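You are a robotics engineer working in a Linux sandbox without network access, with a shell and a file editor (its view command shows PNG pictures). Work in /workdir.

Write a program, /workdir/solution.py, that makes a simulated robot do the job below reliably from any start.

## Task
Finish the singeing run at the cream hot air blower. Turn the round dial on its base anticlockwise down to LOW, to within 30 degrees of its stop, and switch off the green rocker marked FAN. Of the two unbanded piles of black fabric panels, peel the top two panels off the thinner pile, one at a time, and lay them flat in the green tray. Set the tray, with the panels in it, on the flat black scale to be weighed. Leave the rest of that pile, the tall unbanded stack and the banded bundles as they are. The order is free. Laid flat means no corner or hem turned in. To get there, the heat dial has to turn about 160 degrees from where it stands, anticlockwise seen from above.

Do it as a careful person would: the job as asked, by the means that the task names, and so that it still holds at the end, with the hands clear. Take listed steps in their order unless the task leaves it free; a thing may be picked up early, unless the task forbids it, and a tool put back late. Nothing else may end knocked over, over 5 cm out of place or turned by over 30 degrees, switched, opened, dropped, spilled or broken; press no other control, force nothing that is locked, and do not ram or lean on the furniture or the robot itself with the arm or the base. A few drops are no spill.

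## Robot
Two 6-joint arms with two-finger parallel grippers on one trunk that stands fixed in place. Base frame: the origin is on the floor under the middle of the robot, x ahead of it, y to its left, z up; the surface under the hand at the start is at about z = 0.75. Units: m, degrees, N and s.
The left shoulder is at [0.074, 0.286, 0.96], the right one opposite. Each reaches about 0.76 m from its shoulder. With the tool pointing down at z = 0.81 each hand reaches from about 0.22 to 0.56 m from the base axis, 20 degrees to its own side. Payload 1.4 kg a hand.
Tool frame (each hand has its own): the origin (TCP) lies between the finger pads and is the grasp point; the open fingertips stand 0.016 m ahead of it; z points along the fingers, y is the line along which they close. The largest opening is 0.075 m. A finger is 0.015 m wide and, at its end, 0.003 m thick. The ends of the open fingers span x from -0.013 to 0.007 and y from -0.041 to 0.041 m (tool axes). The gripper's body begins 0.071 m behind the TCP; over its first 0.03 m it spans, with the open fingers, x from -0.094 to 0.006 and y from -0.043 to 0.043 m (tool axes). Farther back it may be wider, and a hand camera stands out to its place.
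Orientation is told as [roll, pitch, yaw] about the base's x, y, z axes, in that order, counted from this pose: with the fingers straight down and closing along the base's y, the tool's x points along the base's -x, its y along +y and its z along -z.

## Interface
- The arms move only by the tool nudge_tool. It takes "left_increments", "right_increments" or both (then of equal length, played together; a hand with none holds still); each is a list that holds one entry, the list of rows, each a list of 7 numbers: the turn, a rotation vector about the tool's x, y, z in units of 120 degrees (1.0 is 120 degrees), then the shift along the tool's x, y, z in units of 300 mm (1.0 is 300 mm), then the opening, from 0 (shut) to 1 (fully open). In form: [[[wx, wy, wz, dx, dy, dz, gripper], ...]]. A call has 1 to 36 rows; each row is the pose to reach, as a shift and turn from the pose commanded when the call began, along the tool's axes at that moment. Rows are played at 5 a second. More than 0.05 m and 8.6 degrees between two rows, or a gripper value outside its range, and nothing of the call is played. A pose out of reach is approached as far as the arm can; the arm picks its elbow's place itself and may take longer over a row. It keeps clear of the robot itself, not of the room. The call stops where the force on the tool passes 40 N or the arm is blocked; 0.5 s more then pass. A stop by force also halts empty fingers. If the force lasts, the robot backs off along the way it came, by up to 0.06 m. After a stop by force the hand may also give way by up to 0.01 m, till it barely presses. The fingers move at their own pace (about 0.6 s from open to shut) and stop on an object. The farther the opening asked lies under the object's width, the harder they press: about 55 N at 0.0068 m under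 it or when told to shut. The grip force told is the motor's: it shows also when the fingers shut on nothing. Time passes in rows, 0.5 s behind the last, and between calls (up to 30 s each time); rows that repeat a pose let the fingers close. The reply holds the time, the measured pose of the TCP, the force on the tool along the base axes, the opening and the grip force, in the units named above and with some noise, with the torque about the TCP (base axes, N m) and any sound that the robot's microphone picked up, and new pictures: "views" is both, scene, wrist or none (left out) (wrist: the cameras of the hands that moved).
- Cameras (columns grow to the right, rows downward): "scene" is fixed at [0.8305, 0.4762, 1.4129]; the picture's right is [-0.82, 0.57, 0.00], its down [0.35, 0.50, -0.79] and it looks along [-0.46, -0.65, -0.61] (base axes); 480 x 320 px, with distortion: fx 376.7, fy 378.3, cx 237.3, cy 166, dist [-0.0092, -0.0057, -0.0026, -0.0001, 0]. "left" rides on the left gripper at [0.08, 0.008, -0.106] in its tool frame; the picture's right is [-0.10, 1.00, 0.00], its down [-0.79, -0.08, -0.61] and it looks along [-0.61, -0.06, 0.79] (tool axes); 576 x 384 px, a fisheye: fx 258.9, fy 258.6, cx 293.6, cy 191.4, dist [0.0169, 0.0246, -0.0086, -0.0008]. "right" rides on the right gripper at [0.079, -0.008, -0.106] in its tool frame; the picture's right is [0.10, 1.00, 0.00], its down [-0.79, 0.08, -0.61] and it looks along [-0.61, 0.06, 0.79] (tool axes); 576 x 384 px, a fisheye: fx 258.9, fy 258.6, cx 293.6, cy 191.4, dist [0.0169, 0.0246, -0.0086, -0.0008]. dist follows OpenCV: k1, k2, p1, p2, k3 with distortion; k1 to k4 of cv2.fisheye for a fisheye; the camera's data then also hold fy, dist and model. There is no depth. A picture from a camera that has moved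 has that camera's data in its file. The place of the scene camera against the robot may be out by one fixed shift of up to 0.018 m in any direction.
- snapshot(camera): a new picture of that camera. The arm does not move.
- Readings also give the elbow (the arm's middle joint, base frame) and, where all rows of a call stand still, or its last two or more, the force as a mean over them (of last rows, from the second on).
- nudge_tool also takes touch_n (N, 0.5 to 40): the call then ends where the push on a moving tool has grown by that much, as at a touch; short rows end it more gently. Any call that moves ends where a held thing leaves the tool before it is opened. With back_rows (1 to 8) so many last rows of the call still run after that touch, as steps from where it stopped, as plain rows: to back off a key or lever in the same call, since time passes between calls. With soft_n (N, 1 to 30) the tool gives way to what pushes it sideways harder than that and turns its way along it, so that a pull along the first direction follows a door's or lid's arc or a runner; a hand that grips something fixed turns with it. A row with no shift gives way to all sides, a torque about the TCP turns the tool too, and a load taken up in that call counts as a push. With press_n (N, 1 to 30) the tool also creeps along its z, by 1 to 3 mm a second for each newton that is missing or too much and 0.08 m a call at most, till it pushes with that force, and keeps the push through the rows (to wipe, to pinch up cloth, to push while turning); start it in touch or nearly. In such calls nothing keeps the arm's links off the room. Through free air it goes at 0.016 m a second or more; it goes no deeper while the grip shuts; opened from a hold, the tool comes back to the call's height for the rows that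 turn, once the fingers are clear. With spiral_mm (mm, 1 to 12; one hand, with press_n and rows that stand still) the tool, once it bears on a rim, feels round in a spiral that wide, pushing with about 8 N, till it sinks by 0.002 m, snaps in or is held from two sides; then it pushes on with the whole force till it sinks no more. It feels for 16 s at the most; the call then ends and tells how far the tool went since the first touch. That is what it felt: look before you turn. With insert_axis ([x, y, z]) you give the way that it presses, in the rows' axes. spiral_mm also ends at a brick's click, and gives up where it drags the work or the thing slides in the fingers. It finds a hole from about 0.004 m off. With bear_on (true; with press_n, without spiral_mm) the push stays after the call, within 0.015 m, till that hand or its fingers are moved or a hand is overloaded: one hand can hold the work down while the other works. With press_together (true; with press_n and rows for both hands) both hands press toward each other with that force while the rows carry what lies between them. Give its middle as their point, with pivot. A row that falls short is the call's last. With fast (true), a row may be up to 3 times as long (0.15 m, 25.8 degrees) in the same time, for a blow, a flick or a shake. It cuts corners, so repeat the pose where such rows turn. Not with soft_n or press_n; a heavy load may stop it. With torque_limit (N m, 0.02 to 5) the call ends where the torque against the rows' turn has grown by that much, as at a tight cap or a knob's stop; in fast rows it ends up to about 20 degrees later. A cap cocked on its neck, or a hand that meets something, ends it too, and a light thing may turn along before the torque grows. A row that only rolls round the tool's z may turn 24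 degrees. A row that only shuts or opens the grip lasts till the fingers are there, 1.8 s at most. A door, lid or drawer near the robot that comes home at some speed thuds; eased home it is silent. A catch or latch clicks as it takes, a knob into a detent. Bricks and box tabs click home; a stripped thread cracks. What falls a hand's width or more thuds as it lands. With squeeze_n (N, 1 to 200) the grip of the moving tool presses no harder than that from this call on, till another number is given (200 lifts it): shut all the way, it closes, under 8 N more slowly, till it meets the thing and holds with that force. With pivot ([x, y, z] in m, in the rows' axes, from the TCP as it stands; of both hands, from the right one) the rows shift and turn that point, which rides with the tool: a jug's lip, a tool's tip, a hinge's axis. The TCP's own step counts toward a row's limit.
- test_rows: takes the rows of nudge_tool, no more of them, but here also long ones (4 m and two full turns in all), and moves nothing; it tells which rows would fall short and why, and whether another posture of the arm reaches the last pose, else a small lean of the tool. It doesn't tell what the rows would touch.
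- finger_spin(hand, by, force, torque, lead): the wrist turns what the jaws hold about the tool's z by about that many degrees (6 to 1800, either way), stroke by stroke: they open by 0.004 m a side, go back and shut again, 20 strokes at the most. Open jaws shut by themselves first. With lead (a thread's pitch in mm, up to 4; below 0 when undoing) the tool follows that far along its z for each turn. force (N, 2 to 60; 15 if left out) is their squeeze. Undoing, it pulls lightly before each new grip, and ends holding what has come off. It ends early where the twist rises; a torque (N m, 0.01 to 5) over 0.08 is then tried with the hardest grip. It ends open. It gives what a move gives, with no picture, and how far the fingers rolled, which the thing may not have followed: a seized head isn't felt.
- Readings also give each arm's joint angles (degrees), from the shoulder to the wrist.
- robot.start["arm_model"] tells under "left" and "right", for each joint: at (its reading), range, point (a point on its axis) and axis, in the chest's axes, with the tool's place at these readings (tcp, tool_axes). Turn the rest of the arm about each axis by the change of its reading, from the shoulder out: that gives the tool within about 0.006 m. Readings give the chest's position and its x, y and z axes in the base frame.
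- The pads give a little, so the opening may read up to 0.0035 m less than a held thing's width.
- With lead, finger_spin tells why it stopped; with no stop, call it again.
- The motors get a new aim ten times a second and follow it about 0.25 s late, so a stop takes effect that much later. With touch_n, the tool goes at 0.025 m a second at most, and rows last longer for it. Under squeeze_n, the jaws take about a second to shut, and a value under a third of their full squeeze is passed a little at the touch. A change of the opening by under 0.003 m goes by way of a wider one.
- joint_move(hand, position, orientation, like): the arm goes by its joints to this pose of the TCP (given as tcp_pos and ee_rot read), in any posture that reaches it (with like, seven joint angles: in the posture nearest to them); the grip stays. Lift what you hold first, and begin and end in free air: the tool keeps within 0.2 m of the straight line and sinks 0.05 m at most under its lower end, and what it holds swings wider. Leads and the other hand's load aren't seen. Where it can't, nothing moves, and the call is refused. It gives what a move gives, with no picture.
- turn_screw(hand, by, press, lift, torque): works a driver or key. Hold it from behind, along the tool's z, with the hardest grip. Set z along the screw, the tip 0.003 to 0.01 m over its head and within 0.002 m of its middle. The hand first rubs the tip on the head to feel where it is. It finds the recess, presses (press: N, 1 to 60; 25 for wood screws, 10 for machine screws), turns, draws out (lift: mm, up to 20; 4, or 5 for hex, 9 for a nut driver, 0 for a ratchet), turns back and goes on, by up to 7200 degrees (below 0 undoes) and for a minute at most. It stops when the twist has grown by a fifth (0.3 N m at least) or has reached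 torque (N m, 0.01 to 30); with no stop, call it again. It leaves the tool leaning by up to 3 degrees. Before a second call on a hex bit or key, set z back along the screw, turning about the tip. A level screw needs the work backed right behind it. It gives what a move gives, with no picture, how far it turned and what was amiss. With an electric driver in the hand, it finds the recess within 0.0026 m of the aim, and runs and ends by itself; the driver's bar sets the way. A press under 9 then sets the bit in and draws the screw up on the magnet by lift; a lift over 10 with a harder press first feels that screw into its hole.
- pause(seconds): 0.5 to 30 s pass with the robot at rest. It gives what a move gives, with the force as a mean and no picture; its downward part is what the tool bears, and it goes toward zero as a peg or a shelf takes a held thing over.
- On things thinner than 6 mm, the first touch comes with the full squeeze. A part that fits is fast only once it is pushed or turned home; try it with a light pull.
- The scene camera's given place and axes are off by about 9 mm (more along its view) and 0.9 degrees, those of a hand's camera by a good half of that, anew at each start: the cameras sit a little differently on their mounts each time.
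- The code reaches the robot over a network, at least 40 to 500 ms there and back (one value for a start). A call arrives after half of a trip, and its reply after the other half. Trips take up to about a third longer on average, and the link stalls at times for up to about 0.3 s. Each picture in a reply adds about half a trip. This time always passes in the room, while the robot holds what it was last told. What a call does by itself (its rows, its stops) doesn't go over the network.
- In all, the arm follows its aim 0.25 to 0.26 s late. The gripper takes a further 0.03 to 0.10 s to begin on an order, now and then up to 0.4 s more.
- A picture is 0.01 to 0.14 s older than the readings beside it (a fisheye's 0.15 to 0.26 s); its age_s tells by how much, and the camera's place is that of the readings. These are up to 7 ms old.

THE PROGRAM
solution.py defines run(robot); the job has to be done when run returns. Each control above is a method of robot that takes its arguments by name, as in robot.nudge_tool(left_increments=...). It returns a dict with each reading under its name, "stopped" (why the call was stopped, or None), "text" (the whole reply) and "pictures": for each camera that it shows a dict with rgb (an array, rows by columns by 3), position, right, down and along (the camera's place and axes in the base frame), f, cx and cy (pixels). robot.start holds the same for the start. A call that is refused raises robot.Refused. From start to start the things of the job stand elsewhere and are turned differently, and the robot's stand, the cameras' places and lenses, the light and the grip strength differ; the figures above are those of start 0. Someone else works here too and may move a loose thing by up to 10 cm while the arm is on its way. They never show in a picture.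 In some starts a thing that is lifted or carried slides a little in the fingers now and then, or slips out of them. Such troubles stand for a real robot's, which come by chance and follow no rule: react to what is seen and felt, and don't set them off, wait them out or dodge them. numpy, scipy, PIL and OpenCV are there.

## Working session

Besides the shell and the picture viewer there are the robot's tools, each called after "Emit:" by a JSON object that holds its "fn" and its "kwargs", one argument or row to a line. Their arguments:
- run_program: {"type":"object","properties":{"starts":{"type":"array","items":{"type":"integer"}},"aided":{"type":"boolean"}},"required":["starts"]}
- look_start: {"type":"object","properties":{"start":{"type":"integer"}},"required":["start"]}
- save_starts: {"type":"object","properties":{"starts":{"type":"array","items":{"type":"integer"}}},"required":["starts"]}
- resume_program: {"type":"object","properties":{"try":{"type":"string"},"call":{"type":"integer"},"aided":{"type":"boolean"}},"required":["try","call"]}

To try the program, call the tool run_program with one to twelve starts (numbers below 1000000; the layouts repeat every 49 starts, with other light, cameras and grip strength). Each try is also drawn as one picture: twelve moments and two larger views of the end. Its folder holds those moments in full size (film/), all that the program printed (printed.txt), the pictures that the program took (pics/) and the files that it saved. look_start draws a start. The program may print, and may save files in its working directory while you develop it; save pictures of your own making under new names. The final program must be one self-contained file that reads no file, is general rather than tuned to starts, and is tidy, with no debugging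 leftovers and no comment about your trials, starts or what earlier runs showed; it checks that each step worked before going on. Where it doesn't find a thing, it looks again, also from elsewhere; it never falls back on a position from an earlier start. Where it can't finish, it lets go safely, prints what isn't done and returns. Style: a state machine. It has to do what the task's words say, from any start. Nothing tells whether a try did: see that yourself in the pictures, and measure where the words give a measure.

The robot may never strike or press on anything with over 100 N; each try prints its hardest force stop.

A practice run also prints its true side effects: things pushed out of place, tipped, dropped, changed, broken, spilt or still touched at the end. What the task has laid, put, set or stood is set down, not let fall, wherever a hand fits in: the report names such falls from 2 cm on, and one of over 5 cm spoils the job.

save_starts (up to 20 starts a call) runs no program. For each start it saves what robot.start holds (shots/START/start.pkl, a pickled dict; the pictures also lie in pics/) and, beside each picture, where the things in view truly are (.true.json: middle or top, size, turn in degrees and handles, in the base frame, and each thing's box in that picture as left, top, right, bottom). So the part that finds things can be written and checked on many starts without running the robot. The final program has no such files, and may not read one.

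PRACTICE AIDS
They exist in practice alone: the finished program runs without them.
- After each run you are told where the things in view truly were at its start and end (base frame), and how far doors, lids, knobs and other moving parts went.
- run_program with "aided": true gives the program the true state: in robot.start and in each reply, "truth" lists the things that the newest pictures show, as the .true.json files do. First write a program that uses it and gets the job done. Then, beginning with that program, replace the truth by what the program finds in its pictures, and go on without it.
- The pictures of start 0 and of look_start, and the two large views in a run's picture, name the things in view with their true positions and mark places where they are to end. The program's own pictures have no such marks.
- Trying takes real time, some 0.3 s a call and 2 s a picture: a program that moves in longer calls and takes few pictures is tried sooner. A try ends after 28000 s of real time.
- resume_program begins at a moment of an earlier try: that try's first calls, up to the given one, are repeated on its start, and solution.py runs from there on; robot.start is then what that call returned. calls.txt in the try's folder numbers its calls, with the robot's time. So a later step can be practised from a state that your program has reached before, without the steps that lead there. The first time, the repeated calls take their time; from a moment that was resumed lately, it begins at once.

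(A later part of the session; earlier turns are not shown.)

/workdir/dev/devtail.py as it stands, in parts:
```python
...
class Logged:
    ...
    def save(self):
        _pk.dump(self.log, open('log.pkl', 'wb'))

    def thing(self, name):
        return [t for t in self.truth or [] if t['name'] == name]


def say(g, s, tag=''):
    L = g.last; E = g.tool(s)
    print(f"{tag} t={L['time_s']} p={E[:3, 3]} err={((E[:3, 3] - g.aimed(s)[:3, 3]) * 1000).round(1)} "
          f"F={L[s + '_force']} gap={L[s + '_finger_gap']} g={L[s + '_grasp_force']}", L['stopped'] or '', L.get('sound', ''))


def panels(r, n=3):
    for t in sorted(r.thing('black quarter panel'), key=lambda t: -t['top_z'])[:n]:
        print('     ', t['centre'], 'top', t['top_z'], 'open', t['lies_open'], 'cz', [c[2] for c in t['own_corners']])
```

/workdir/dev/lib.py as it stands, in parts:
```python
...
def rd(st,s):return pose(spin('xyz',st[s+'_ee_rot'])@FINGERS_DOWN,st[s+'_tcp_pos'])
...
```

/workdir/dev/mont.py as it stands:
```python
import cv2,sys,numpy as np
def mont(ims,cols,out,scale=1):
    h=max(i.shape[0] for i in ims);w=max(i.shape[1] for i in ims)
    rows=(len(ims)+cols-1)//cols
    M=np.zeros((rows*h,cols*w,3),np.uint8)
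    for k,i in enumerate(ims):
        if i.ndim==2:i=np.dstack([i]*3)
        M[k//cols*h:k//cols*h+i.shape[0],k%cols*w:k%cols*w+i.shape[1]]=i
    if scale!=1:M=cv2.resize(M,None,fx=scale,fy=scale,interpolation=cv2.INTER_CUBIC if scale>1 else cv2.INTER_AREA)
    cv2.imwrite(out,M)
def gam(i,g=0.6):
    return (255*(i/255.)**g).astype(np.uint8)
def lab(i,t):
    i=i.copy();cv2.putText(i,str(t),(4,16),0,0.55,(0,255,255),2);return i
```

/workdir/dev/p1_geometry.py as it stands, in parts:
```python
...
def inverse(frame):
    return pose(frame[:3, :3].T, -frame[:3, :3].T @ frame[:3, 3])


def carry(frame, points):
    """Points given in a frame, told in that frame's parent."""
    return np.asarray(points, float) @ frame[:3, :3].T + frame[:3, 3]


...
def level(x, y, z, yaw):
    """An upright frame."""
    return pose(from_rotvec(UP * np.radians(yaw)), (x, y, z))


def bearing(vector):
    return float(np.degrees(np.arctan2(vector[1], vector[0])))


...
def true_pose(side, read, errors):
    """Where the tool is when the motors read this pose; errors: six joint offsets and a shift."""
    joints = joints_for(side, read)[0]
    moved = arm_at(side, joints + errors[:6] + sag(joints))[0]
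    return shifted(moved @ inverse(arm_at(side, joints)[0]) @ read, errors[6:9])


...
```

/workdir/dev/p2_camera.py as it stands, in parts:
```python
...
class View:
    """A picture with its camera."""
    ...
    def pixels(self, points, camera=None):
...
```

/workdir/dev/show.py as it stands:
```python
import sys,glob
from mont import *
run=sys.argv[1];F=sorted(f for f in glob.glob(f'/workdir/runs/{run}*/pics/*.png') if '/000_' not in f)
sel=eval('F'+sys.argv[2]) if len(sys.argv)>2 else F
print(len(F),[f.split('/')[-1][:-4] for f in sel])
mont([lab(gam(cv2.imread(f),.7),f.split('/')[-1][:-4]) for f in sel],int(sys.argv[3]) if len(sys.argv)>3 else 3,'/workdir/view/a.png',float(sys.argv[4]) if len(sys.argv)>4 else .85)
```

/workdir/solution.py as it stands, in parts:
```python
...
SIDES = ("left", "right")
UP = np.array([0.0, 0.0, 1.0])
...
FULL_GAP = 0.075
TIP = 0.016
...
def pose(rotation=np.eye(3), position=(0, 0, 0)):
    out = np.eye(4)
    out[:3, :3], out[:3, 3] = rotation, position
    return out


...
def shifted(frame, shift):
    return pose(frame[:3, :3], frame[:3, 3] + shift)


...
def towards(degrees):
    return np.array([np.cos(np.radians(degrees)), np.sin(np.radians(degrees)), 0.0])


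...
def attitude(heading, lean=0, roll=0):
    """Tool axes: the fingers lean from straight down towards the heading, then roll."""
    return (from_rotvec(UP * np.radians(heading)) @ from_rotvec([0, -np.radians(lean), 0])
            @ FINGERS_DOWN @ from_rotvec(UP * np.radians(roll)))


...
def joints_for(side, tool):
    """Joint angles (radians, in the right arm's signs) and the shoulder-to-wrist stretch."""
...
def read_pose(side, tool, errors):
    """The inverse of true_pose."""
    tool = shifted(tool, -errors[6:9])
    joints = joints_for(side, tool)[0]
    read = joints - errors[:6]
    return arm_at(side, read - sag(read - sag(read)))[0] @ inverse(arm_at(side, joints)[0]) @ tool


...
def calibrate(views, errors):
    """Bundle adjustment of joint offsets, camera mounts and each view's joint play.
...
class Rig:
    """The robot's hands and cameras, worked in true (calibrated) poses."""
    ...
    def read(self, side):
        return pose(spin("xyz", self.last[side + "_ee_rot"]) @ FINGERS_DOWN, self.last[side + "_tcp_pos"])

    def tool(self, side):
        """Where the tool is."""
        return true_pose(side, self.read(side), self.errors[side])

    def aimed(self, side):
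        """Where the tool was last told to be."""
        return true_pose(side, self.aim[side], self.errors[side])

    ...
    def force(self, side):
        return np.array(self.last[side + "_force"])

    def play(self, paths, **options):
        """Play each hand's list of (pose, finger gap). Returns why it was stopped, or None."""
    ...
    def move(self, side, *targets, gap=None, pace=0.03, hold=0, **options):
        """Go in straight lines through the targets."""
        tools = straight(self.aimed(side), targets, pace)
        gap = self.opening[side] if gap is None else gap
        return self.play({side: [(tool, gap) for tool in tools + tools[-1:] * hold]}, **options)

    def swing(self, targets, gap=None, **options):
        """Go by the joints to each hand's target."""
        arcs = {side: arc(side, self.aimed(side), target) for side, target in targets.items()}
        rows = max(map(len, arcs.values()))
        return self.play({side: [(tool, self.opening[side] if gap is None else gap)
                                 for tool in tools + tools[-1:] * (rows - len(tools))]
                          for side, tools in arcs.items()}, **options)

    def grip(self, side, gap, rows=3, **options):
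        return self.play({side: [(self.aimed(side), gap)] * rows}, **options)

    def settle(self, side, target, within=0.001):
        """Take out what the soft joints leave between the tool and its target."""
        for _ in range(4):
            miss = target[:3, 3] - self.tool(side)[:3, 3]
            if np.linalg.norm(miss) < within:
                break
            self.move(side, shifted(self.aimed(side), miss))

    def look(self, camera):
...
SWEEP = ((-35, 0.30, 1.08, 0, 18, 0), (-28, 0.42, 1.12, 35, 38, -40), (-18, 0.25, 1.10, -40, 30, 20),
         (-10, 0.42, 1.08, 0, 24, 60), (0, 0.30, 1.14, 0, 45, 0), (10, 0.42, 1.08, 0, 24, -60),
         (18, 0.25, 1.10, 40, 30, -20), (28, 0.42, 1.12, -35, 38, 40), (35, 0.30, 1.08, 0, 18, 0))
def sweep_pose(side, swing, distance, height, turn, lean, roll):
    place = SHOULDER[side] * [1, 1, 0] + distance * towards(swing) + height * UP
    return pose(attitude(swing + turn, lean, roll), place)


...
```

```bash
cd /workdir/dev; python3 - <<'E'
s=open('devtail.py').read()
s=s.replace("""g={L[s + '_grasp_force']}", L['stopped'] or '',""","""g={L[s + '_grasp_force']}", 'dq', np.degrees(joints_for(s, g.read(s))[0] - joints_for(s, g.aim[s])[0]).round(1), (L['stopped'] or '')[:90],""")
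s+='''

def resumed(robot, run):
    r = Logged(robot)
    L = _pk.load(open(f'/workdir/runs/{run}/log.pkl', 'rb'))
    r.start = L[-2][2]; g = Rig(r)
    g.errors = _pk.load(open(f'/workdir/runs/{run}/errors.pkl', 'rb'))
    return r, g


def hide(g):
    """end with pictures of nothing, so that the report is short"""
    for s in SIDES:
        g.move(s, shifted(g.aimed(s), UP * max(0.01, .98 - g.aimed(s)[2, 3])))
    g.swing({'left': sweep_pose('left', 100, .3, 1.1, 0, 60, 0), 'right': sweep_pose('right', -130, .3, 1.1, 0, 60, 0)})
'''
open('devtail.py','w').write(s)
E
cat > ex4.py <<'E'
def run(robot):
    r, g = resumed(robot, '006_start4')
    s = 'left'
    for k, (x, lean, gap, depth) in enumerate([(.555, 15, .05, .008), (.555, 15, .05, .02), (.555, 15, .06, .035), (.555, 15, .03, .035)]):
        R = attitude(-12, lean)
        def at(z, y=.062): return pose(R, np.array([x, y, z]) - R[:, 2] * TIP)
        print('---', x, lean, gap, depth, joints_for(s, at(.767))[1])
        if k == 0: g.swing({s: at(.83)}, gap=gap)
        g.move(s, at(.78), gap=gap, hold=2); g.settle(s, at(.78))
        top = g.aimed(s)
        g.move(s, shifted(top, -UP * (.013 + depth)), pace=.005); say(g, s, 'press')
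        g.play({s: [(g.aimed(s), v) for v in np.linspace(gap, 0, 10)]}); say(g, s, 'shut')
        g.look(s); panels(r)
        g.move(s, shifted(top, UP * .025), pace=.005); say(g, s, 'lift')
        g.look(s); panels(r)
        if g.gap(s) > .001:
            g.move(s, shifted(top, -UP * .013), pace=.005)
            g.grip(s, gap); g.move(s, top)
    hide(g)
    r.save()
E
cat p[1-3]_*.py devtail.py ex4.py > ../solution.py
```

```text
(no output)
```

Emit:
{"fn": "resume_program", "kwargs": {
  "try": "006_start4",
  "call": 47,
  "aided": true
}}

```text
start 4: the program crashed; ended at 141 s after 53 calls; force stops 0; side effects: none; picture: runs/008_start4/film.png
truly, at the start (base frame, m): heat dial middle [0.568, -0.24, 0.797], turned to 60.0 degrees (shut -110.0, open 110.0); black quarter panel middle [0.599, 0.052, 0.767], its own corners [[0.519, 0.105, 0.767], [0.507, 0.022, 0.767], [0.678, 0.001, 0.767], [0.659, 0.066, 0.767]], 100% lying open; done tray top [0.354, -0.059, 0.754], turned -115.0 degrees; black quarter panel middle [0.602, 0.051, 0.765], its own corners [[0.518, 0.096, 0.765], [0.514, 0.012, 0.765], [0.687, 0.008, 0.765], [0.661, 0.071, 0.765]], 100% lying open; green tray middle [0.354, -0.059, 0.785], turned -115.0 degrees; kitchen scale pan top [0.388, 0.2, 0.768], turned -90.0 degrees; fan switch middle [0.662, -0.216, 0.788], turned to 12.0 degrees (shut -12.0, open 12.0); kitchen scale tare button middle [0.284, 0.145, 0.769], slid to -0.0 (shut 0.0, open 0.002); kitchen scale middle [0.37, 0.2, 0.759], turned -90.0 degrees; bag of panels middle [0.406, -0.779, 0.785]; banded black bundle middle [0.6, 0.197, 0.788], turned -90.0 degrees; black quarter panel middle [0.6, 0.05, 0.762], its own corners [[0.517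, 0.098, 0.762], [0.51, 0.014, 0.762], [0.683, 0.004, 0.762], [0.659, 0.068, 0.762]], 100% lying open; black quarter panel middle [0.6, 0.05, 0.758], its own corners [[0.518, 0.099, 0.758], [0.51, 0.015, 0.758], [0.683, 0.003, 0.758], [0.66, 0.068, 0.758]], 100% lying open; black quarter panel middle [0.602, 0.05, 0.76], its own corners [[0.521, 0.101, 0.76], [0.511, 0.018, 0.76], [0.683, 0.001, 0.76], [0.662, 0.065, 0.76]], 100% lying open; black quarter panel middle [0.602, 0.051, 0.756], its own corners [[0.521, 0.101, 0.756], [0.511, 0.018, 0.756], [0.684, 0.002, 0.756], [0.662, 0.067, 0.756]], 100% lying open; black quarter panel middle [0.602, 0.05, 0.755], its own corners [[0.52, 0.099, 0.754], [0.512, 0.016, 0.755], [0.684, 0.003, 0.754], [0.662, 0.067, 0.755]], 100% lying open
truly, at the end (base frame, m): heat dial middle [0.568, -0.24, 0.797], turned to 60.0 degrees (shut -110.0, open 110.0); black quarter panel middle [0.589, 0.047, 0.768], its own corners [[0.523, 0.116, 0.767], [0.493, 0.038, 0.768], [0.656, -0.02, 0.767], [0.651, 0.048, 0.767]], 100% lying open; done tray top [0.354, -0.059, 0.754], turned -115.0 degrees; black quarter panel middle [0.601, 0.053, 0.765], its own corners [[0.518, 0.1, 0.765], [0.513, 0.016, 0.765], [0.684, 0.008, 0.765], [0.659, 0.071, 0.765]], 100% lying open; green tray middle [0.354, -0.059, 0.785], turned -115.0 degrees; kitchen scale pan top [0.388, 0.2, 0.768], turned -90.0 degrees; fan switch middle [0.662, -0.216, 0.788], turned to 12.0 degrees (shut -12.0, open 12.0); black quarter panel middle [0.6, 0.051, 0.764], its own corners [[0.518, 0.101, 0.763], [0.51, 0.018, 0.763], [0.681, 0.003, 0.764], [0.66, 0.067, 0.764]], 100% lying open; black quarter panel middle [0.598, 0.051, 0.762], its own corners [[0.516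, 0.1, 0.762], [0.508, 0.017, 0.762], [0.68, 0.004, 0.762], [0.658, 0.068, 0.762]], 100% lying open; black quarter panel middle [0.6, 0.051, 0.76], its own corners [[0.52, 0.104, 0.76], [0.508, 0.021, 0.76], [0.68, 0.001, 0.76], [0.66, 0.066, 0.76]], 100% lying open; black quarter panel middle [0.598, 0.052, 0.758], its own corners [[0.517, 0.102, 0.758], [0.508, 0.018, 0.758], [0.68, 0.003, 0.758], [0.658, 0.068, 0.758]], 100% lying open; black quarter panel middle [0.6, 0.052, 0.756], its own corners [[0.52, 0.104, 0.756], [0.509, 0.02, 0.756], [0.681, 0.002, 0.756], [0.661, 0.067, 0.756]], 100% lying open; black quarter panel middle [0.6, 0.052, 0.754], its own corners [[0.519, 0.102, 0.754], [0.509, 0.019, 0.755], [0.682, 0.003, 0.754], [0.66, 0.068, 0.755]], 100% lying open; black quarter panel middle [0.602, 0.054, 0.753], its own corners [[0.519, 0.103, 0.753], [0.512, 0.019, 0.753], [0.684, 0.008, 0.753], [0.661, 0.072, 0.753]], 100% lying open; black quarter panel middle [0.598, 0.051, 0.751], its own corners [[0.518, 0.103, 0.751], [0.507, 0.02, 0.751], [0.679, 0.001, 0.751], [0.659, 0.066, 0.751]], 100% lying open; banded black bundle middle [0.6, 0.197, 0.788], turned -90.0 degrees
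truly, parts that move: heat dial turns from -110 (shut) to 110 (open) degrees: 60 at the start, 60 to 60 on the way, 60 at the end; fan switch turns from -12 (shut) to 12 (open) degrees: 12 at the start, 12 to 12 on the way, 12 at the end; kitchen scale tare button slides from 0 (shut) to 2 (open) mm: -0 at the start, -0 to -0 on the way, -0 at the end
0, 10.0] gap=0.0294 g=0.1 dq [-0.1 -2.5 -1.8  3.9  0.  -0.3]  
shut t=134.9 p=[0.553  0.0617 0.7811] err=[0. 0. 0.] F=[12.4, -5.0, 2.3] gap=0.0228 g=1.2 dq [0. 0. 0. 0. 0. 0.] stopped in row 4 (left hand): the held thing left the tool; the commanded pose is now the  
      [0.589, 0.049, 0.767] top 0.77 open 1.0 cz [0.767, 0.769, 0.767, 0.767]
      [0.601, 0.052, 0.765] top 0.765 open 1.0 cz [0.765, 0.765, 0.765, 0.765]
      [0.6, 0.051, 0.764] top 0.764 open 1.0 cz [0.764, 0.763, 0.764, 0.764]
lift t=138.3 p=[0.5532 0.0607 0.8229] err=[ 2.2 -2.2  2.5] F=[-5.1, 2.1, 0.9] gap=0.0 g=43.6 dq [-0.1 -1.5  2.6 -2.  -0.1 -0.1]  
      [0.589, 0.047, 0.768] top 0.772 open 1.0 cz [0.767, 0.768, 0.767, 0.767]
      [0.601, 0.053, 0.765] top 0.765 open 1.0 cz [0.765, 0.765, 0.765, 0.765]
      [0.6, 0.051, 0.764] top 0.764 open 1.0 cz [0.763, 0.763, 0.764, 0.764]
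Traceback (most recent call last):
  File "solution.py", line 526, in run
    hide(g)
    ~~~~^^^
  File "solution.py", line 507, in hide
    g.swing({'left': sweep_pose('left', 100, .3, 1.1, 0, 60, 0), 'right': sweep_pose('right', -130, .3, 1.1, 0, 60, 0)})
    ~~~~~~~^^^^^^^^^^^^^^^^^^^^^^^^^^^^^^^^^^^^^^^^^^^^^^^^^^^^^^^^^^^^^^^^^^^^^^^^^^^^^^^^^^^^^^^^^^^^^^^^^^^^^^^^^^^^^
  File "solution.py", line 404, in swing
    return self.play({side: [(tool, self.opening[side] if gap is None else gap)
           ~~~~~~~~~^^^^^^^^^^^^^^^^^^^^^^^^^^^^^^^^^^^^^^^^^^^^^^^^^^^^^^^^^^^
  File "solution.py", line 387, in play
    self.last = self.robot.nudge_tool(**rows, **options)
                ~~~~~~~~~~~~~~~~~~~~~^^^^^^^^^^^^^^^^^^^
  File "solution.py", line 473, in call
    r = f(**kw); self.log.append((name, kw, r)); self.truth = r.get('truth', self.truth)
Refused: row 1 steps farther than a row can; nothing moved
```

```bash
cd /workdir/dev; python3 show.py 008_start4 "[-8:]" 4 .8
```

```text
9 ['069_left', '072_left', '084_left', '087_left', '102_left', '105_left', '115_left', '118_left']
```

View /workdir/view/a.png

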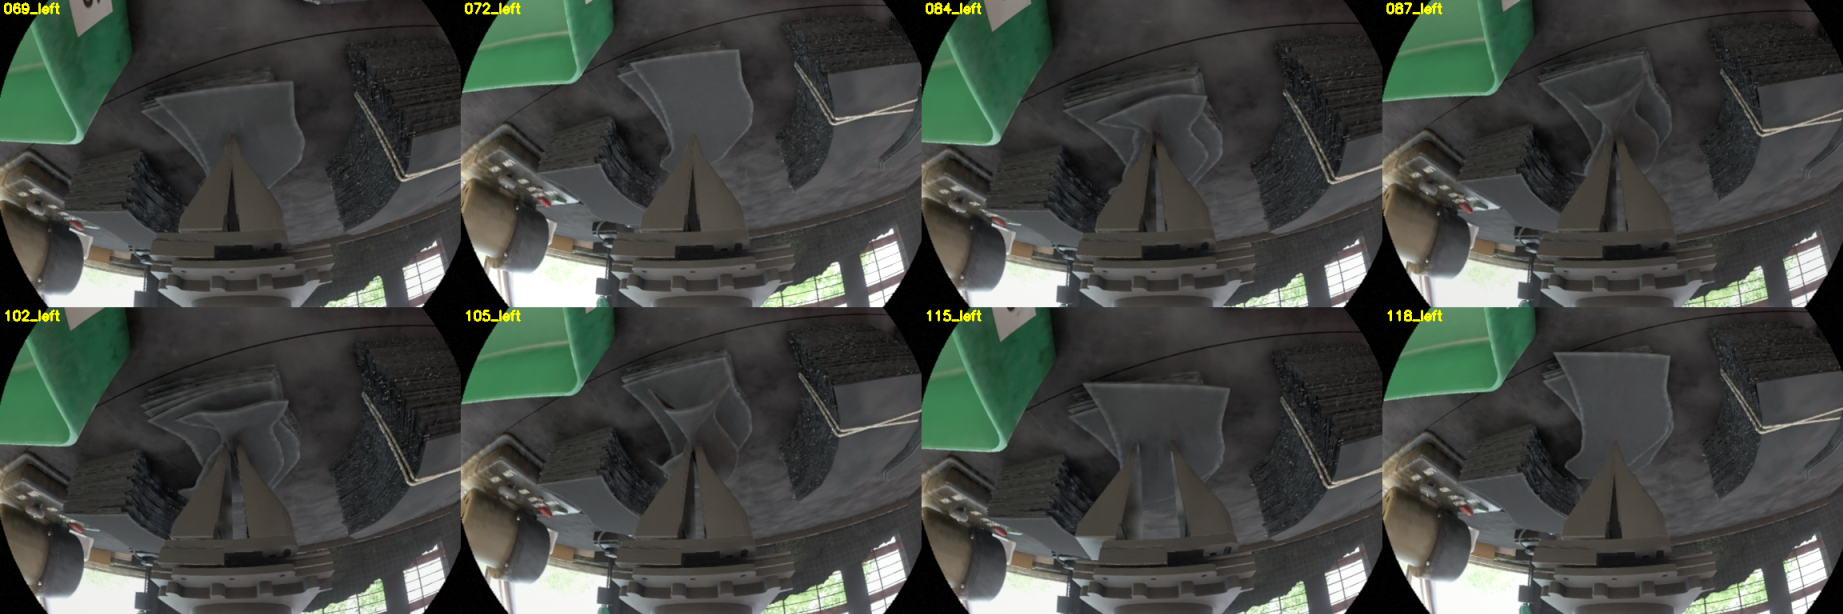

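```bash
cd /workdir/dev; head -36 ../runs/008_start4/printed.txt | grep -v "top 0.764" | cut -c1-230
```

```text
--- 0.555 15 0.05 0.008 0.5103578060839113
press t=59.8 p=[0.5499 0.0636 0.7814] err=[-0.2 -1.   2. ] F=[1.9, -0.4, 1.0] gap=0.0498 g=0.2 dq [-0.   0.2 -0.8  0.7  0.2 -0.3]  
shut t=74.4 p=[0.5519 0.0634 0.781 ] err=[ 1.9 -1.2  1.6] F=[-7.4, 3.4, 1.8] gap=0.0 g=33.6 dq [-0.   0.8 -1.9  0.9  0.  -0.3]  
      [0.599, 0.055, 0.767] top 0.767 open 1.0 cz [0.767, 0.767, 0.767, 0.767]
      [0.602, 0.051, 0.765] top 0.765 open 1.0 cz [0.765, 0.765, 0.765, 0.765]
lift t=78.2 p=[0.5519 0.0636 0.8264] err=[ 1.8 -0.9  1. ] F=[-4.6, 2.1, 0.7] gap=0.0 g=33.2 dq [ 0.  -0.9  1.7 -1.4 -0.  -0.2]  
      [0.599, 0.055, 0.767] top 0.767 open 1.0 cz [0.767, 0.767, 0.767, 0.767]
      [0.602, 0.051, 0.765] top 0.765 open 1.0 cz [0.765, 0.765, 0.765, 0.765]
--- 0.555 15 0.05 0.02 0.5103578060839113
press t=85.8 p=[0.5493 0.0636 0.7787] err=[ 0.1 -0.1 17.9] F=[6.5, -2.4, 7.4] gap=0.0507 g=0.0 dq [ 0.  -1.4 -1.2  2.4  0.  -0.2]  
shut t=90.5 p=[0.5556 0.0602 0.7781] err=[ 6.4 -3.5 17.3] F=[4.3, -2.1, 7.2] gap=0.0025 g=58.1 dq [ 0.1 -1.5 -0.7  0.2  0.3 -0.1]  
      [0.598, 0.046, 0.769] top 0.779 open 0.97 cz [0.767, 0.767, 0.767, 0.767]
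      [0.601, 0.051, 0.765] top 0.767 open 1.0 cz [0.766, 0.767, 0.765, 0.765]
      [0.6, 0.049, 0.763] top 0.765 open 1.0 cz [0.764, 0.765, 0.763, 0.764]
lift t=94.6 p=[0.55   0.0628 0.817 ] err=[ 0.8 -0.9 -1.8] F=[-3.3, 2.6, 0.0] gap=0.0025 g=58.2 dq [ 0.   0.8 -1.3  0.4  0.2 -0.2]  
      [0.59, 0.049, 0.792] top 0.816 open 0.88 cz [0.784, 0.786, 0.767, 0.786]
      [0.601, 0.051, 0.765] top 0.765 open 1.0 cz [0.765, 0.765, 0.765, 0.765]
--- 0.555 15 0.06 0.035 0.5103578060839113
press t=111.0 p=[0.5507 0.0626 0.7774] err=[ 0.3  0.2 28.1] F=[2.1, -1.2, 10.5] gap=0.0606 g=0.6 dq [ 0.1 -1.9 -2.5  4.3  0.2 -0.2]  
shut t=118.8 p=[0.5579 0.0588 0.7795] err=[ 7.5 -3.6 30.2] F=[-1.7, 0.2, 8.8] gap=0.0063 g=19.9 dq [ 0.  -1.8 -3.1  2.9  0.1 -0.1]  
      [0.596, 0.043, 0.771] top 0.785 open 0.94 cz [0.769, 0.768, 0.763, 0.773]
      [0.602, 0.051, 0.765] top 0.767 open 1.0 cz [0.767, 0.767, 0.765, 0.765]
      [0.601, 0.05, 0.763] top 0.766 open 1.0 cz [0.765, 0.766, 0.763, 0.764]
lift t=123.5 p=[0.5513 0.0616 0.8221] err=[ 0.9 -0.8 -0.2] F=[-2.9, 1.4, 0.1] gap=0.0032 g=58.1 dq [-0.  -2.1  4.3 -2.6  0.1 -0.1]  
      [0.584, 0.049, 0.798] top 0.826 open 0.8 cz [0.793, 0.793, 0.761, 0.797]
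      [0.601, 0.053, 0.765] top 0.765 open 1.0 cz [0.765, 0.765, 0.765, 0.765]
--- 0.555 15 0.03 0.035 0.5103578060839113
press t=132.9 p=[0.5511 0.0617 0.7777] err=[ 0.2 -1.2 30.3] F=[3.9, -2.0, 10.0] gap=0.0294 g=0.1 dq [-0.1 -2.5 -1.8  3.9  0.  -0.3]  
shut t=134.9 p=[0.553  0.0617 0.7811] err=[0. 0. 0.] F=[12.4, -5.0, 2.3] gap=0.0228 g=1.2 dq [0. 0. 0. 0. 0. 0.] stopped in row 4 (left hand): the held thing left the tool; the commanded pose is now the  
      [0.589, 0.049, 0.767] top 0.77 open 1.0 cz [0.767, 0.769, 0.767, 0.767]
      [0.601, 0.052, 0.765] top 0.765 open 1.0 cz [0.765, 0.765, 0.765, 0.765]
```

```bash
cd /workdir/dev; python3 - <<'E'
s=open('devtail.py').read()
i=s.index("    g.swing({'left': sweep_pose('left', 100")
s=s[:i]+"""    g.swing({'left': sweep_pose('left', 90, .3, 1.14, 0, 50, 0), 'right': sweep_pose('right', -110, .3, 1.14, 0, 50, 0)})
"""
open('devtail.py','w').write(s)
E
cat > ex4.py <<'E'
def run(robot):
    r, g = resumed(robot, '006_start4')
    try: job(r, g)
    finally: r.save()
def job(r, g):
    s = 'left'
    def at(R, x, y, z): return pose(R, np.array([x, y, z]) - R[:, 2] * TIP)
    for k, (x, y, lean, gap, depth, lean2) in enumerate([(.592, .058, 26, .05, .024, 20), (.57, .059, 22, .045, .024, 15)]):
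        R = attitude(-15, lean)
        print('---', joints_for(s, at(R, x, y, .767))[1])
        g.swing({s: at(R, x - .03, y, .90)}, gap=gap)
        g.look(s)
        g.move(s, at(R, x, y, .78), hold=1); g.settle(s, at(R, x, y, .78), .002)
        top = g.aimed(s)
        g.move(s, shifted(top, -UP * (.013 + depth)), pace=.007); say(g, s, 'press')
        g.grip(s, 0, 5); say(g, s, 'shut')
        g.move(s, shifted(top, UP * .025), at(R, x - .04, y, .92), pace=.015); say(g, s, 'lift')
        g.look(s); g.look('scene'); panels(r, 2)
        R2 = attitude(-115, lean2); c = np.array([.354, -.059]) + towards(-115)[:2] * (x - .6); d = c + towards(-115)[:2] * .025
        print(joints_for(s, at(R2, *c, .76)))
        g.move(s, at(R2, *d, .92)); say(g, s, 'over')
        g.move(s, at(R2, *d, .81), pace=.015); g.look(s); g.look('scene'); panels(r, 1)
        g.move(s, at(R2, *c, .757 + .002 * k), pace=.007); say(g, s, 'down')
        g.grip(s, .055); g.move(s, at(R2, *c, .92), pace=.015)
        g.look(s); panels(r, 12)
    a = np.radians(-115)
    for name, p, head in (('short', np.array([.354, -.059, .79]) + towards(65) * .1285, -25),):
        R = attitude(head, 0)
        print(joints_for(s, pose(R, p)))
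        g.swing({s: pose(R, p + UP * .08)}, gap=.04); g.move(s, pose(R, p), pace=.015); say(g, s, 'around'); g.look(s)
        g.grip(s, 0, 5); say(g, s, 'shut')
        g.move(s, pose(R, p + UP * .04), pace=.01); say(g, s, 'lift'); g.look(s); g.look('scene'); print(r.thing('green tray'))
        t = r.thing('green tray')[0]
        up = .04 + max(0, .78 - t['foot_top_z'][0])
        g.move(s, pose(R, p + UP * up), pace=.01); g.look('scene'); print(r.thing('green tray'))
        q = np.array([.395, .2 + .1285, .79])
        g.move(s, pose(attitude(0, 0), [.395, .1, .79 + up]), pose(attitude(0, 0), q + UP * up), pace=.015); say(g, s, 'over'); g.look('scene'); print(r.thing('green tray'))
        g.move(s, pose(attitude(0, 0), q + UP * .015), pace=.005); say(g, s, 'down')
        g.grip(s, .04); g.move(s, pose(attitude(0, 0), q + UP * .12), pose(attitude(0, 0), [.3, .2, .95])); g.look(s); print(r.thing('green tray'))
    hide(g)
E
cat p[1-3]_*.py devtail.py ex4.py > ../solution.py
```

```text
(no output)
```

Emit:
{"fn": "resume_program", "kwargs": {
  "try": "006_start4",
  "call": 47,
  "aided": true
}}

```text
start 4: the program ran to its end; ended at 149 s after 63 calls; force stops 0; side effects: none; picture: runs/009_start4/film.png
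truly, at the start (base frame, m): heat dial middle [0.568, -0.24, 0.797], turned to 60.0 degrees (shut -110.0, open 110.0); black quarter panel middle [0.599, 0.052, 0.767], its own corners [[0.519, 0.105, 0.767], [0.507, 0.022, 0.767], [0.678, 0.001, 0.767], [0.659, 0.066, 0.767]], 100% lying open; done tray top [0.354, -0.059, 0.754], turned -115.0 degrees; black quarter panel middle [0.602, 0.051, 0.765], its own corners [[0.518, 0.096, 0.765], [0.514, 0.012, 0.765], [0.687, 0.008, 0.765], [0.661, 0.071, 0.765]], 100% lying open; green tray middle [0.354, -0.059, 0.785], turned -115.0 degrees; kitchen scale pan top [0.388, 0.2, 0.768], turned -90.0 degrees; fan switch middle [0.662, -0.216, 0.788], turned to 12.0 degrees (shut -12.0, open 12.0); kitchen scale tare button middle [0.284, 0.145, 0.769], slid to -0.0 (shut 0.0, open 0.002); kitchen scale middle [0.37, 0.2, 0.759], turned -90.0 degrees; bag of panels middle [0.406, -0.779, 0.785]; banded black bundle middle [0.6, 0.197, 0.788], turned -90.0 degrees; black quarter panel middle [0.6, 0.05, 0.762], its own corners [[0.517, 0.098, 0.762], [0.51, 0.014, 0.762], [0.683, 0.004, 0.762], [0.659, 0.068, 0.762]], 100% lying open; black quarter panel middle [0.6, 0.05, 0.758], its own corners [[0.518, 0.099, 0.758], [0.51, 0.015, 0.758], [0.683, 0.003, 0.758], [0.66, 0.068, 0.758]], 100% lying open; black quarter panel middle [0.602, 0.05, 0.76], its own corners [[0.521, 0.101, 0.76], [0.511, 0.018, 0.76], [0.683, 0.001, 0.76], [0.662, 0.065, 0.76]], 100% lying open; black quarter panel middle [0.602, 0.051, 0.756], its own corners [[0.521, 0.101, 0.756], [0.511, 0.018, 0.756], [0.684, 0.002, 0.756], [0.662, 0.067, 0.756]], 100% lying open; black quarter panel middle [0.602, 0.05, 0.755], its own corners [[0.52, 0.099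, 0.754], [0.512, 0.016, 0.755], [0.684, 0.003, 0.754], [0.662, 0.067, 0.755]], 100% lying open
truly, at the end (base frame, m): heat dial middle [0.568, -0.24, 0.797], turned to 60.0 degrees (shut -110.0, open 110.0); black quarter panel middle [0.412, 0.224, 0.773], its own corners [[0.385, 0.315, 0.773], [0.326, 0.256, 0.773], [0.439, 0.134, 0.773], [0.466, 0.197, 0.773]], 100% lying open; done tray top [0.393, 0.199, 0.772], turned -90.0 degrees; black quarter panel middle [0.603, 0.051, 0.765], its own corners [[0.518, 0.095, 0.765], [0.516, 0.011, 0.765], [0.687, 0.008, 0.765], [0.661, 0.071, 0.765]], 100% lying open; green tray middle [0.393, 0.199, 0.803], turned -90.0 degrees; kitchen scale pan top [0.388, 0.2, 0.768], turned -90.0 degrees; fan switch middle [0.662, -0.216, 0.788], turned to 12.0 degrees (shut -12.0, open 12.0)
truly, parts that move: heat dial turns from -110 (shut) to 110 (open) degrees: 60 at the start, 60 to 60 on the way, 60 at the end; fan switch turns from -12 (shut) to 12 (open) degrees: 12 at the start, 12 to 12 on the way, 12 at the end; kitchen scale tare button slides from 0 (shut) to 2 (open) mm: -0 at the start, -0 to -0 on the way, -0 at the end
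5, 0.765, 0.765]
(array([-0.8151,  0.8463,  1.4329,  0.7636,  1.8136,  1.18  ]), np.float64(0.4271754710832734))
over t=108.1 p=[ 0.3599 -0.0499  0.9343] err=[ 2.   0.8 -1.1] F=[-0.9, 1.6, -1.4] gap=0.0015 g=57.7 dq [ 0.3  0.1  0.  -0.3  0.  -0.8]  
      [0.369, -0.06, 0.795] top 0.847 open 0.91 cz [0.847, 0.794, 0.757, 0.76]
down t=114.0 p=[ 0.3692 -0.031   0.7769] err=[ 0.7 -3.   2.5] F=[-1.0, 0.0, 1.8] gap=0.0015 g=58.1 dq [-0.2  0.2 -1.1  0.6 -0.2 -1.1]  
      [0.603, 0.051, 0.765] top 0.765 open 1.0 cz [0.765, 0.765, 0.765, 0.765]
      [0.602, 0.049, 0.764] top 0.764 open 1.0 cz [0.763, 0.763, 0.764, 0.763]
      [0.6, 0.05, 0.762] top 0.762 open 1.0 cz [0.762, 0.762, 0.762, 0.762]
      [0.602, 0.05, 0.76] top 0.76 open 1.0 cz [0.76, 0.76, 0.76, 0.76]
      [0.382, -0.044, 0.755] top 0.758 open 1.0 cz [0.755, 0.755, 0.755, 0.755]
      [0.601, 0.05, 0.758] top 0.758 open 1.0 cz [0.758, 0.758, 0.758, 0.758]
      [0.603, 0.05, 0.756] top 0.756 open 1.0 cz [0.756, 0.756, 0.756, 0.756]
      [0.603, 0.05, 0.755] top 0.755 open 1.0 cz [0.754, 0.755, 0.754, 0.755]
      [0.601, 0.049, 0.751] top 0.751 open 1.0 cz [0.751, 0.751, 0.751, 0.751]
(array([-0.5922,  0.9285,  1.2381,  0.9749,  1.5708, -0.1558]), np.float64(0.45332818336641845))
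around t=124.4 p=[0.4089 0.0541 0.7917] err=[ 0.5 -3.4  1.7] F=[-3.1, 1.6, 3.0] gap=0.04 g=0.1 dq [-0.1  0.3 -1.   0.6  0.5 -0.4]  
shut t=127.4 p=[0.4086 0.0547 0.7906] err=[ 0.3 -2.8  0.6] F=[0.8, -1.5, 1.8] gap=0.0026 g=57.7 dq [-0.1  0.2 -0.5  0.1  0.4 -0.2]  
lift t=128.8 p=[0.4054 0.0615 0.8101] err=[ -2.9   4.  -19.9] F=[0.3, -0.9, -4.5] gap=0.0026 g=58.4 dq [ 0.   2.5  0.4 -0.7 -0.6 -0.3]  
[{'name': 'green tray', 'centre': [0.351, -0.053, 0.799], 'size': [0.26, 0.17, 0.07], 'yaw': -115.0, 'tilt': 3, 'foot_top_z': [0.756, 0.842]}]
[{'name': 'green tray', 'centre': [0.351, -0.053, 0.822], 'size': [0.26, 0.17, 0.07], 'yaw': -115.0, 'tilt': 3, 'foot_top_z': [0.779, 0.866]}]
over t=136.1 p=[0.3926 0.3317 0.8429] err=[ -2.4   3.2 -11.1] F=[2.0, 0.8, -1.7] gap=0.0026 g=58.3 dq [-0.4  1.8  0.2 -0.6 -2.2 -0.8]  
[{'name': 'green tray', 'centre': [0.391, 0.203, 0.831], 'size': [0.26, 0.17, 0.07], 'yaw': -89.0, 'tilt': 3, 'foot_top_z': [0.788, 0.875]}]
down t=138.8 p=[0.3947 0.3285 0.8076] err=[-0.3 -0.   2.6] F=[0.9, -0.3, 2.3] gap=0.0026 g=58.1 dq [-0.  -0.4 -0.1  0.5 -0.2 -0.4]  
[{'name': 'green tray', 'centre': [0.393, 0.199, 0.803], 'size': [0.26, 0.17, 0.07], 'yaw': -90.0, 'tilt': 0, 'foot_top_z': [0.768, 0.838]}]
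```

```bash
cd /workdir/dev; python3 show.py 009_start4 "[1:]" 5 .66
```

```text
19 ['060_left', '069_left', '070_scene', '075_left', '076_scene', '082_left', '086_left', '094_left', '095_scene', '100_left', '101_scene', '107_left', '112_left', '116_left', '117_scene', '119_scene', '121_scene', '127_left']
```

View /workdir/view/a.png

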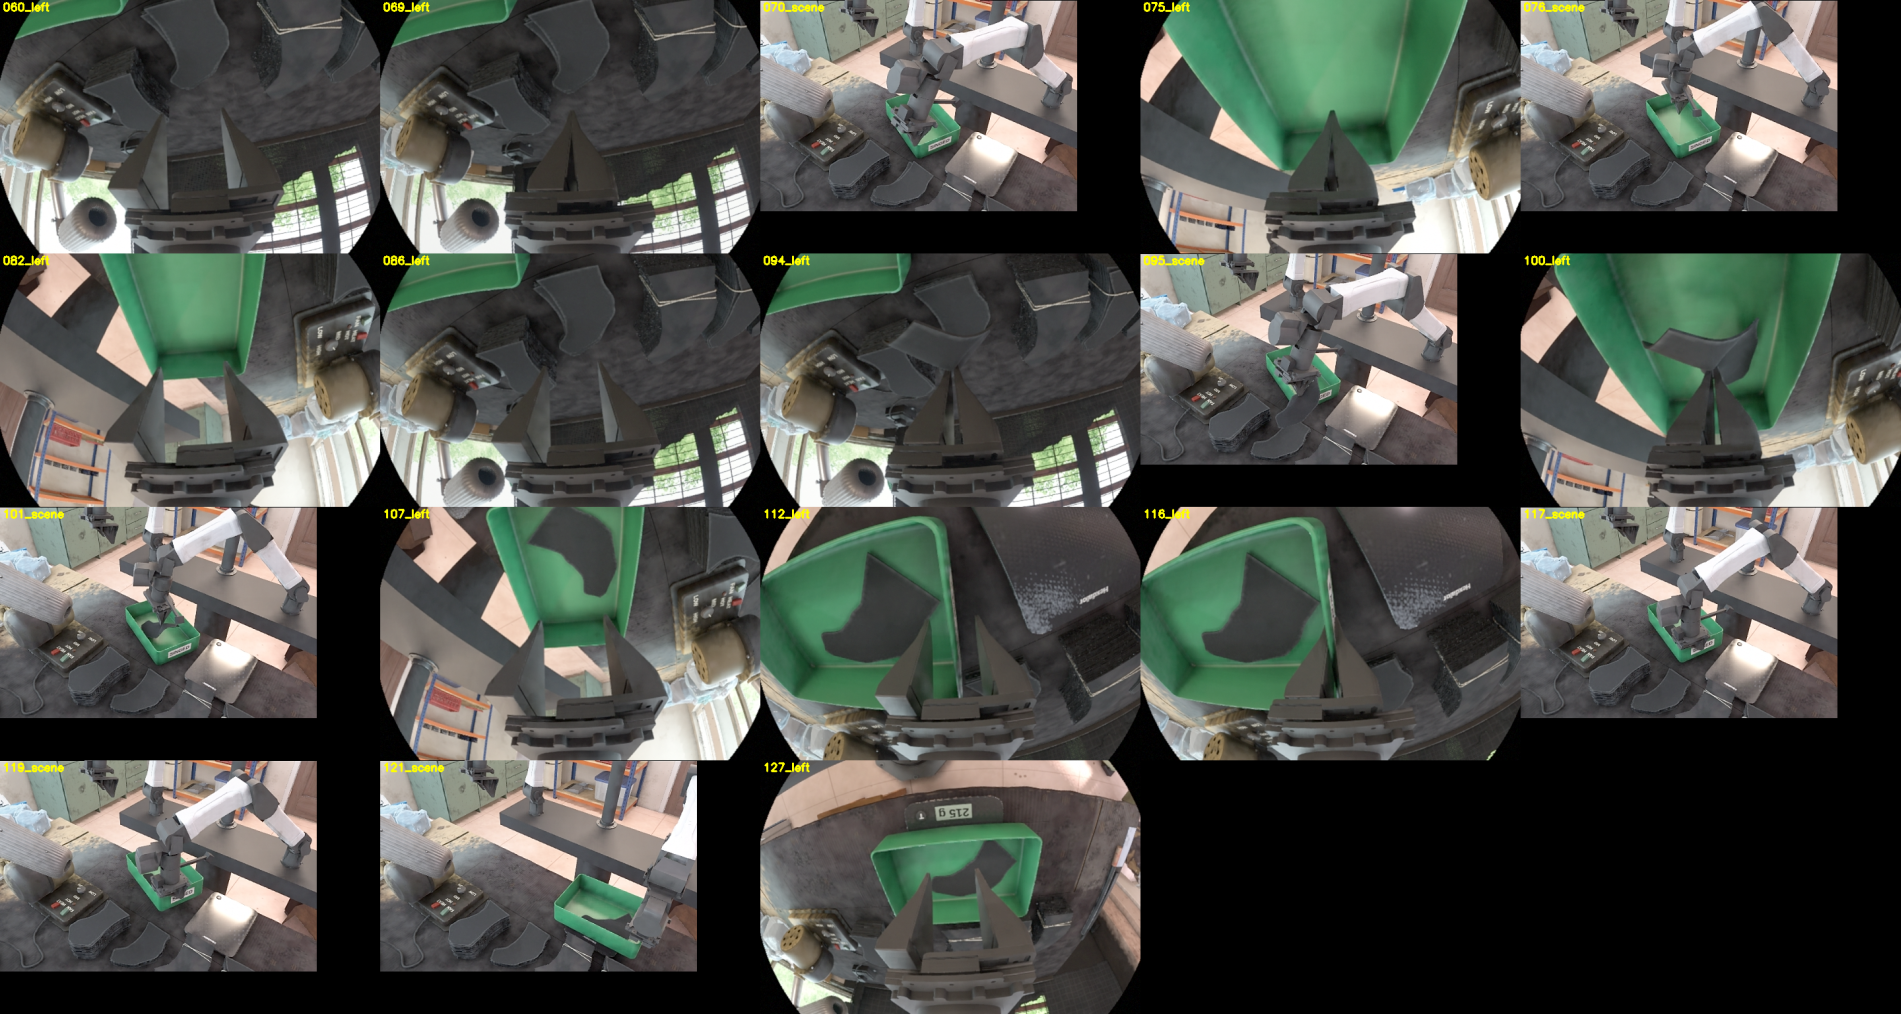

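```bash
cd /workdir/dev; grep -E "^(---|press|shut|lift)" ../runs/009_start4/printed.txt | head -8 | cut -c1-200; cat >> lib.py <<'E'
def logviews(run,errors=None):
    L=pickle.load(open(glob.glob(f'/workdir/runs/{run}*/log.pkl')[0],'rb'));V=[];st=L[0][2]
    errors=errors or {s:np.zeros(15) for s in SIDES}
    for k,(n,kw,r) in enumerate(L):
        if 'left_tcp_pos' in r:st=r
        if n=='snapshot':
            c=kw['camera'];p=r['pictures'][c]
            v=View(p) if c=='scene' else View(p,c,rd(st,c),errors[c]);v.truth=r.get('truth');v.call=k;v.state=st;V.append(v)
    return V
E
cat > t5.py <<'E'
from lib import *
E=pickle.load(open('../runs/006_start4/errors.pkl','rb'))
V=logviews('009_start4',E);v=V[11]
t=[t for t in v.truth if t['name']=='black quarter panel' and t['centre'][0]<.45][0];c=np.array(t['own_corners'])
F=level(*(c[0]+c[1])[:2]/2,.756,bearing(c[0]-c[1])-90);print(carry(inverse(F),np.r_[c,[t['centre']]]))
res=.0004;out=[]
G=np.stack(np.broadcast_arrays(np.arange(.2,-.02,-res)[:,None],np.arange(.08,-.08,-res)[None],0),-1)
for v in (V[11],V[12]):
    im=cv2.remap(v.rgb,v.pixels(carry(F,G)).astype(np.float32),None,cv2.INTER_CUBIC)[...,::-1].copy()
    f=im.astype(float);m=((f[...,1]-(f[...,0]+f[...,2])/2)<20).astype(np.uint8)
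    k=max(cv2.findContours(m,cv2.RETR_EXTERNAL,1)[0],key=cv2.contourArea);P=cv2.approxPolyDP(k,2.5,True)[:,0]
    print(np.c_[200-P[:,1]*.4,80-P[:,0]*.4].round(1).tolist());im=gam(im)
    for p in P:cv2.circle(im,tuple(map(int,p)),2,(0,0,255),-1)
    out.append(im)
v=V[3];im=cv2.resize(v.rgb[140:277,230:370,::-1],None,fx=4,fy=4,interpolation=cv2.INTER_CUBIC)
for p in ([0,0,0],[0,0,.016],[.005,0,.016],[-.005,0,.016]):
    u=(v.pixels(carry(true_pose('left',v.read,E['left']),p))-[230,140]+.5)*4;cv2.circle(im,tuple(map(int,u)),2,(0,0,255),-1)
mont(out+[im],3,'../view/a.png',.9)
E
python3 t5.py
```

```text
--- 0.4959189395172023
press t=59.1 p=[0.5894 0.0569 0.7781] err=[ 1.8 -3.3 21.1] F=[1.3, -2.2, 7.9] gap=0.0498 g=0.0 dq [-0.3 -1.8 -1.1  2.1 -0.3 -0.5]  
shut t=65.4 p=[0.596  0.0532 0.7776] err=[ 8.4 -7.1 20.6] F=[-6.2, 3.1, 5.8] gap=0.0 g=0.9 dq [-0.2 -1.7 -0.5 -0.5  0.2 -0.4]  
lift t=68.8 p=[0.5449 0.0616 0.9186] err=[ -0.3   1.8 -15.8] F=[0.9, 0.4, -3.0] gap=0.0 g=0.1 dq [ 0.2  1.7  0.1 -0.   0.3  0.2]  
--- 0.4935699476925367
press t=93.9 p=[0.5685 0.0584 0.7784] err=[ 2.  -1.9 19.1] F=[-9.7, 3.2, 7.3] gap=0.0448 g=0.1 dq [-0.1 -1.5 -1.2  2.1 -0.2 -0.4]  
shut t=100.3 p=[0.575  0.0556 0.7779] err=[ 8.5 -4.7 18.6] F=[0.7, 1.2, 5.7] gap=0.0029 g=7.0 dq [-0.1 -1.4 -0.9 -0.  -0.2 -0.4]  
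lift t=103.7 p=[0.5253 0.0618 0.9194] err=[  1.1   1.2 -15.4] F=[8.5, -3.8, -0.3] gap=0.0032 g=6.2 dq [ 0.3  1.7  0.2 -0.5  0.3  0.1]  
[[ 0.     0.042 -0.001]
 [ 0.    -0.042 -0.001]
 [ 0.166 -0.05  -0.001]
 [ 0.141  0.014 -0.001]
 [ 0.083 -0.004 -0.001]]
[[168.8, -54.8], [169.2, -41.6], [151.6, -4.8], [142.4, 10.8], [136.8, 16.0], [124.4, 22.8], [96.0, 43.2], [85.6, 48.0], [63.6, 48.4], [25.6, 40.4], [68.0, 80.0], [-19.6, 80.0], [-19.6, 7.2], [2.0, 21.2], [1.2, -42.4], [2.8, -47.2], [50.4, -31.6], [58.4, -31.2], [72.8, -36.4], [88.8, -36.8], [108.8, -41.6], [118.4, -47.6], [135.2, -65.2], [139.2, -67.2], [147.2, -65.6]]
[[200.0, 80.0], [73.6, 80.0], [36.0, 52.8], [24.0, 42.0], [0.8, 39.2], [-0.8, 33.6], [-0.4, -24.8], [-3.2, -34.8], [-2.0, -41.2], [1.6, -45.2], [48.4, -29.6], [56.8, -28.8], [72.8, -33.6], [88.8, -34.0], [106.4, -38.4], [117.6, -46.0], [132.4, -61.6], [138.4, -64.4], [144.4, -64.0], [166.8, -53.6], [169.2, -48.4], [168.8, -38.4], [146.0, 7.2], [140.0, 14.0], [101.2, 39.6], [97.2, 44.0], [102.4, 45.6], [118.0, 44.0], [136.0, 45.6], [179.2, 45.6], [200.0, 48.8]]
```

View /workdir/view/a.png

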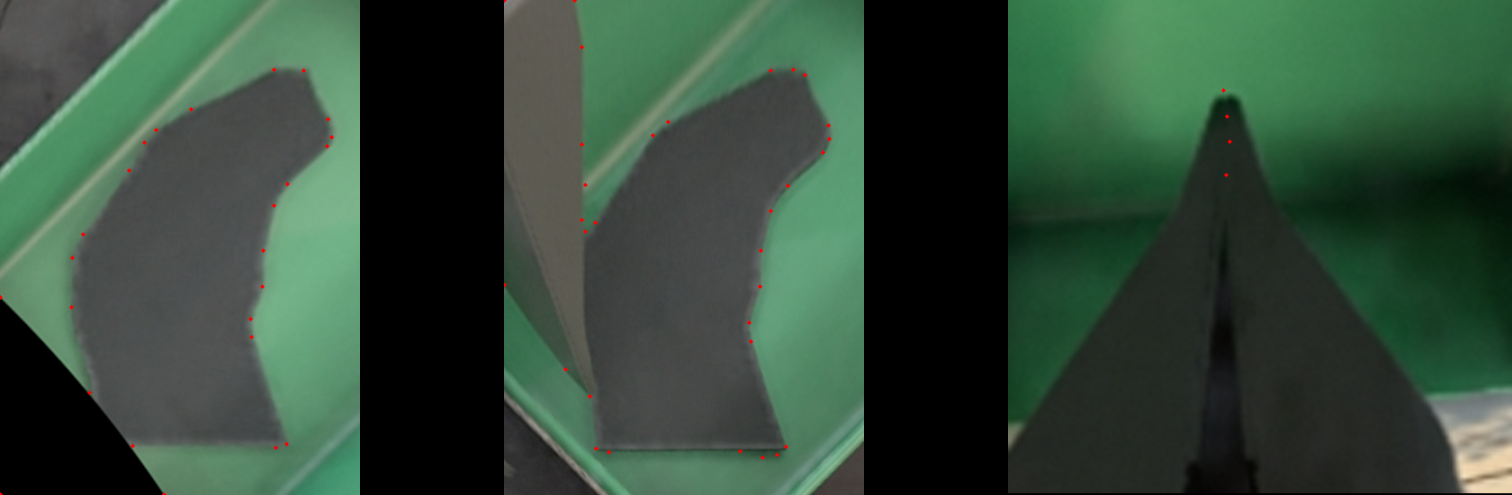

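```bash
cd /workdir/dev; cat > ex5.py <<'E'
def run(robot):
    r = Logged(robot); g = Rig(r); V = []
    for row in SWEEP:
        g.swing({s: sweep_pose(s, *row) for s in SIDES}, gap=FULL_GAP)
        V += [g.look(s) for s in SIDES]
    n, X = calibrate(V, g.errors)
    _pk.dump(g.errors, open('errors.pkl', 'wb'))
    g.swing({'left': sweep_pose('left', -20, .38, 1.0, 0, 15, 0), 'right': sweep_pose('right', -20, .22, 1.02, 0, 10, 0)})
    g.look('left')
    import sys; sys.stdout = open('out.txt', 'w')
    try: job(r, g)
    finally: r.save(); sys.stdout.flush()
def job(r, g):
    s = 'left'
    rng = np.random.default_rng(int(r.start['left_tcp_pos'][1] * 1e4))
    def tops(): return sorted(r.thing('black quarter panel'), key=lambda t: -t['centre'][2])
    for k in range(16):
        c = np.array(tops()[0]['own_corners'])
        F = level(*(c[0] + c[1])[:2] / 2, .767, bearing(c[0] - c[1]) - 90)
        u = rng.choice([.04, .06, .08]); gap = rng.choice([.05, .06]); depth = rng.choice([.012, .022, .035]); mode = ['direct', 'sq6', 'grad', 'sq30'][k % 4]
        p = carry(F, [u, .003 if u < .05 else .006, 0])
        for lean in range(10, 60, 2):
            R = attitude(bearing(F[:3, 0]) - 8, lean); T = pose(R, p - R[:, 2] * TIP)
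            if joints_for(s, read_pose(s, shifted(T, UP * .03), g.errors[s]))[1] < .503: break
        if k == 0: g.swing({s: shifted(T, [-.03, 0, .08])})
        g.move(s, shifted(T, UP * .012), gap=gap, hold=1, squeeze_n=200); g.settle(s, shifted(T, UP * .012), .002)
        top = g.aimed(s)
        g.move(s, shifted(top, -UP * (.012 + depth)), pace=.007); p0 = g.tool(s)[:3, 3] - T[:3, 3]; f0 = g.force(s)[2]; t0 = g.last['time_s']
        if mode == 'grad': st = g.play({s: [(g.aimed(s), v) for v in np.linspace(gap, 0, 10)]})
        else: st = g.grip(s, 0, 2, **({} if mode == 'direct' else {'squeeze_n': int(mode[2:])}))
        if st: g.grip(s, 0, 2)
        a = (g.gap(s), g.last[s + '_grasp_force']); p1 = g.tool(s)[:3, 3] - T[:3, 3]; t1 = g.last['time_s']; z1 = tops()[0]['top_z']
        st2 = g.move(s, shifted(top, UP * .04), pace=.012)
        t = tops()
        print(f'{mode:6} u{u} gap{gap} d{depth} l{lean} | {(p0 * 1000).round()} F{f0} {(p1 * 1000).round()} {t1 - t0:.1f}s {a} z{z1} |', g.gap(s), g.last[s + '_grasp_force'], t[0]['top_z'], t[1]['top_z'], 'STOP' * bool(st), 'STOP2' * bool(st2), 'OK' * (t[0]['top_z'] > .79))
        g.move(s, shifted(top, -UP * .010), pace=.012)
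        g.grip(s, gap, 1); g.move(s, shifted(top, UP * .01))
    hide(g); g.look('left'); g.look('right')
E
cat p[1-3]_*.py devtail.py ex5.py > ../solution.py
```

```text
(no output)
```

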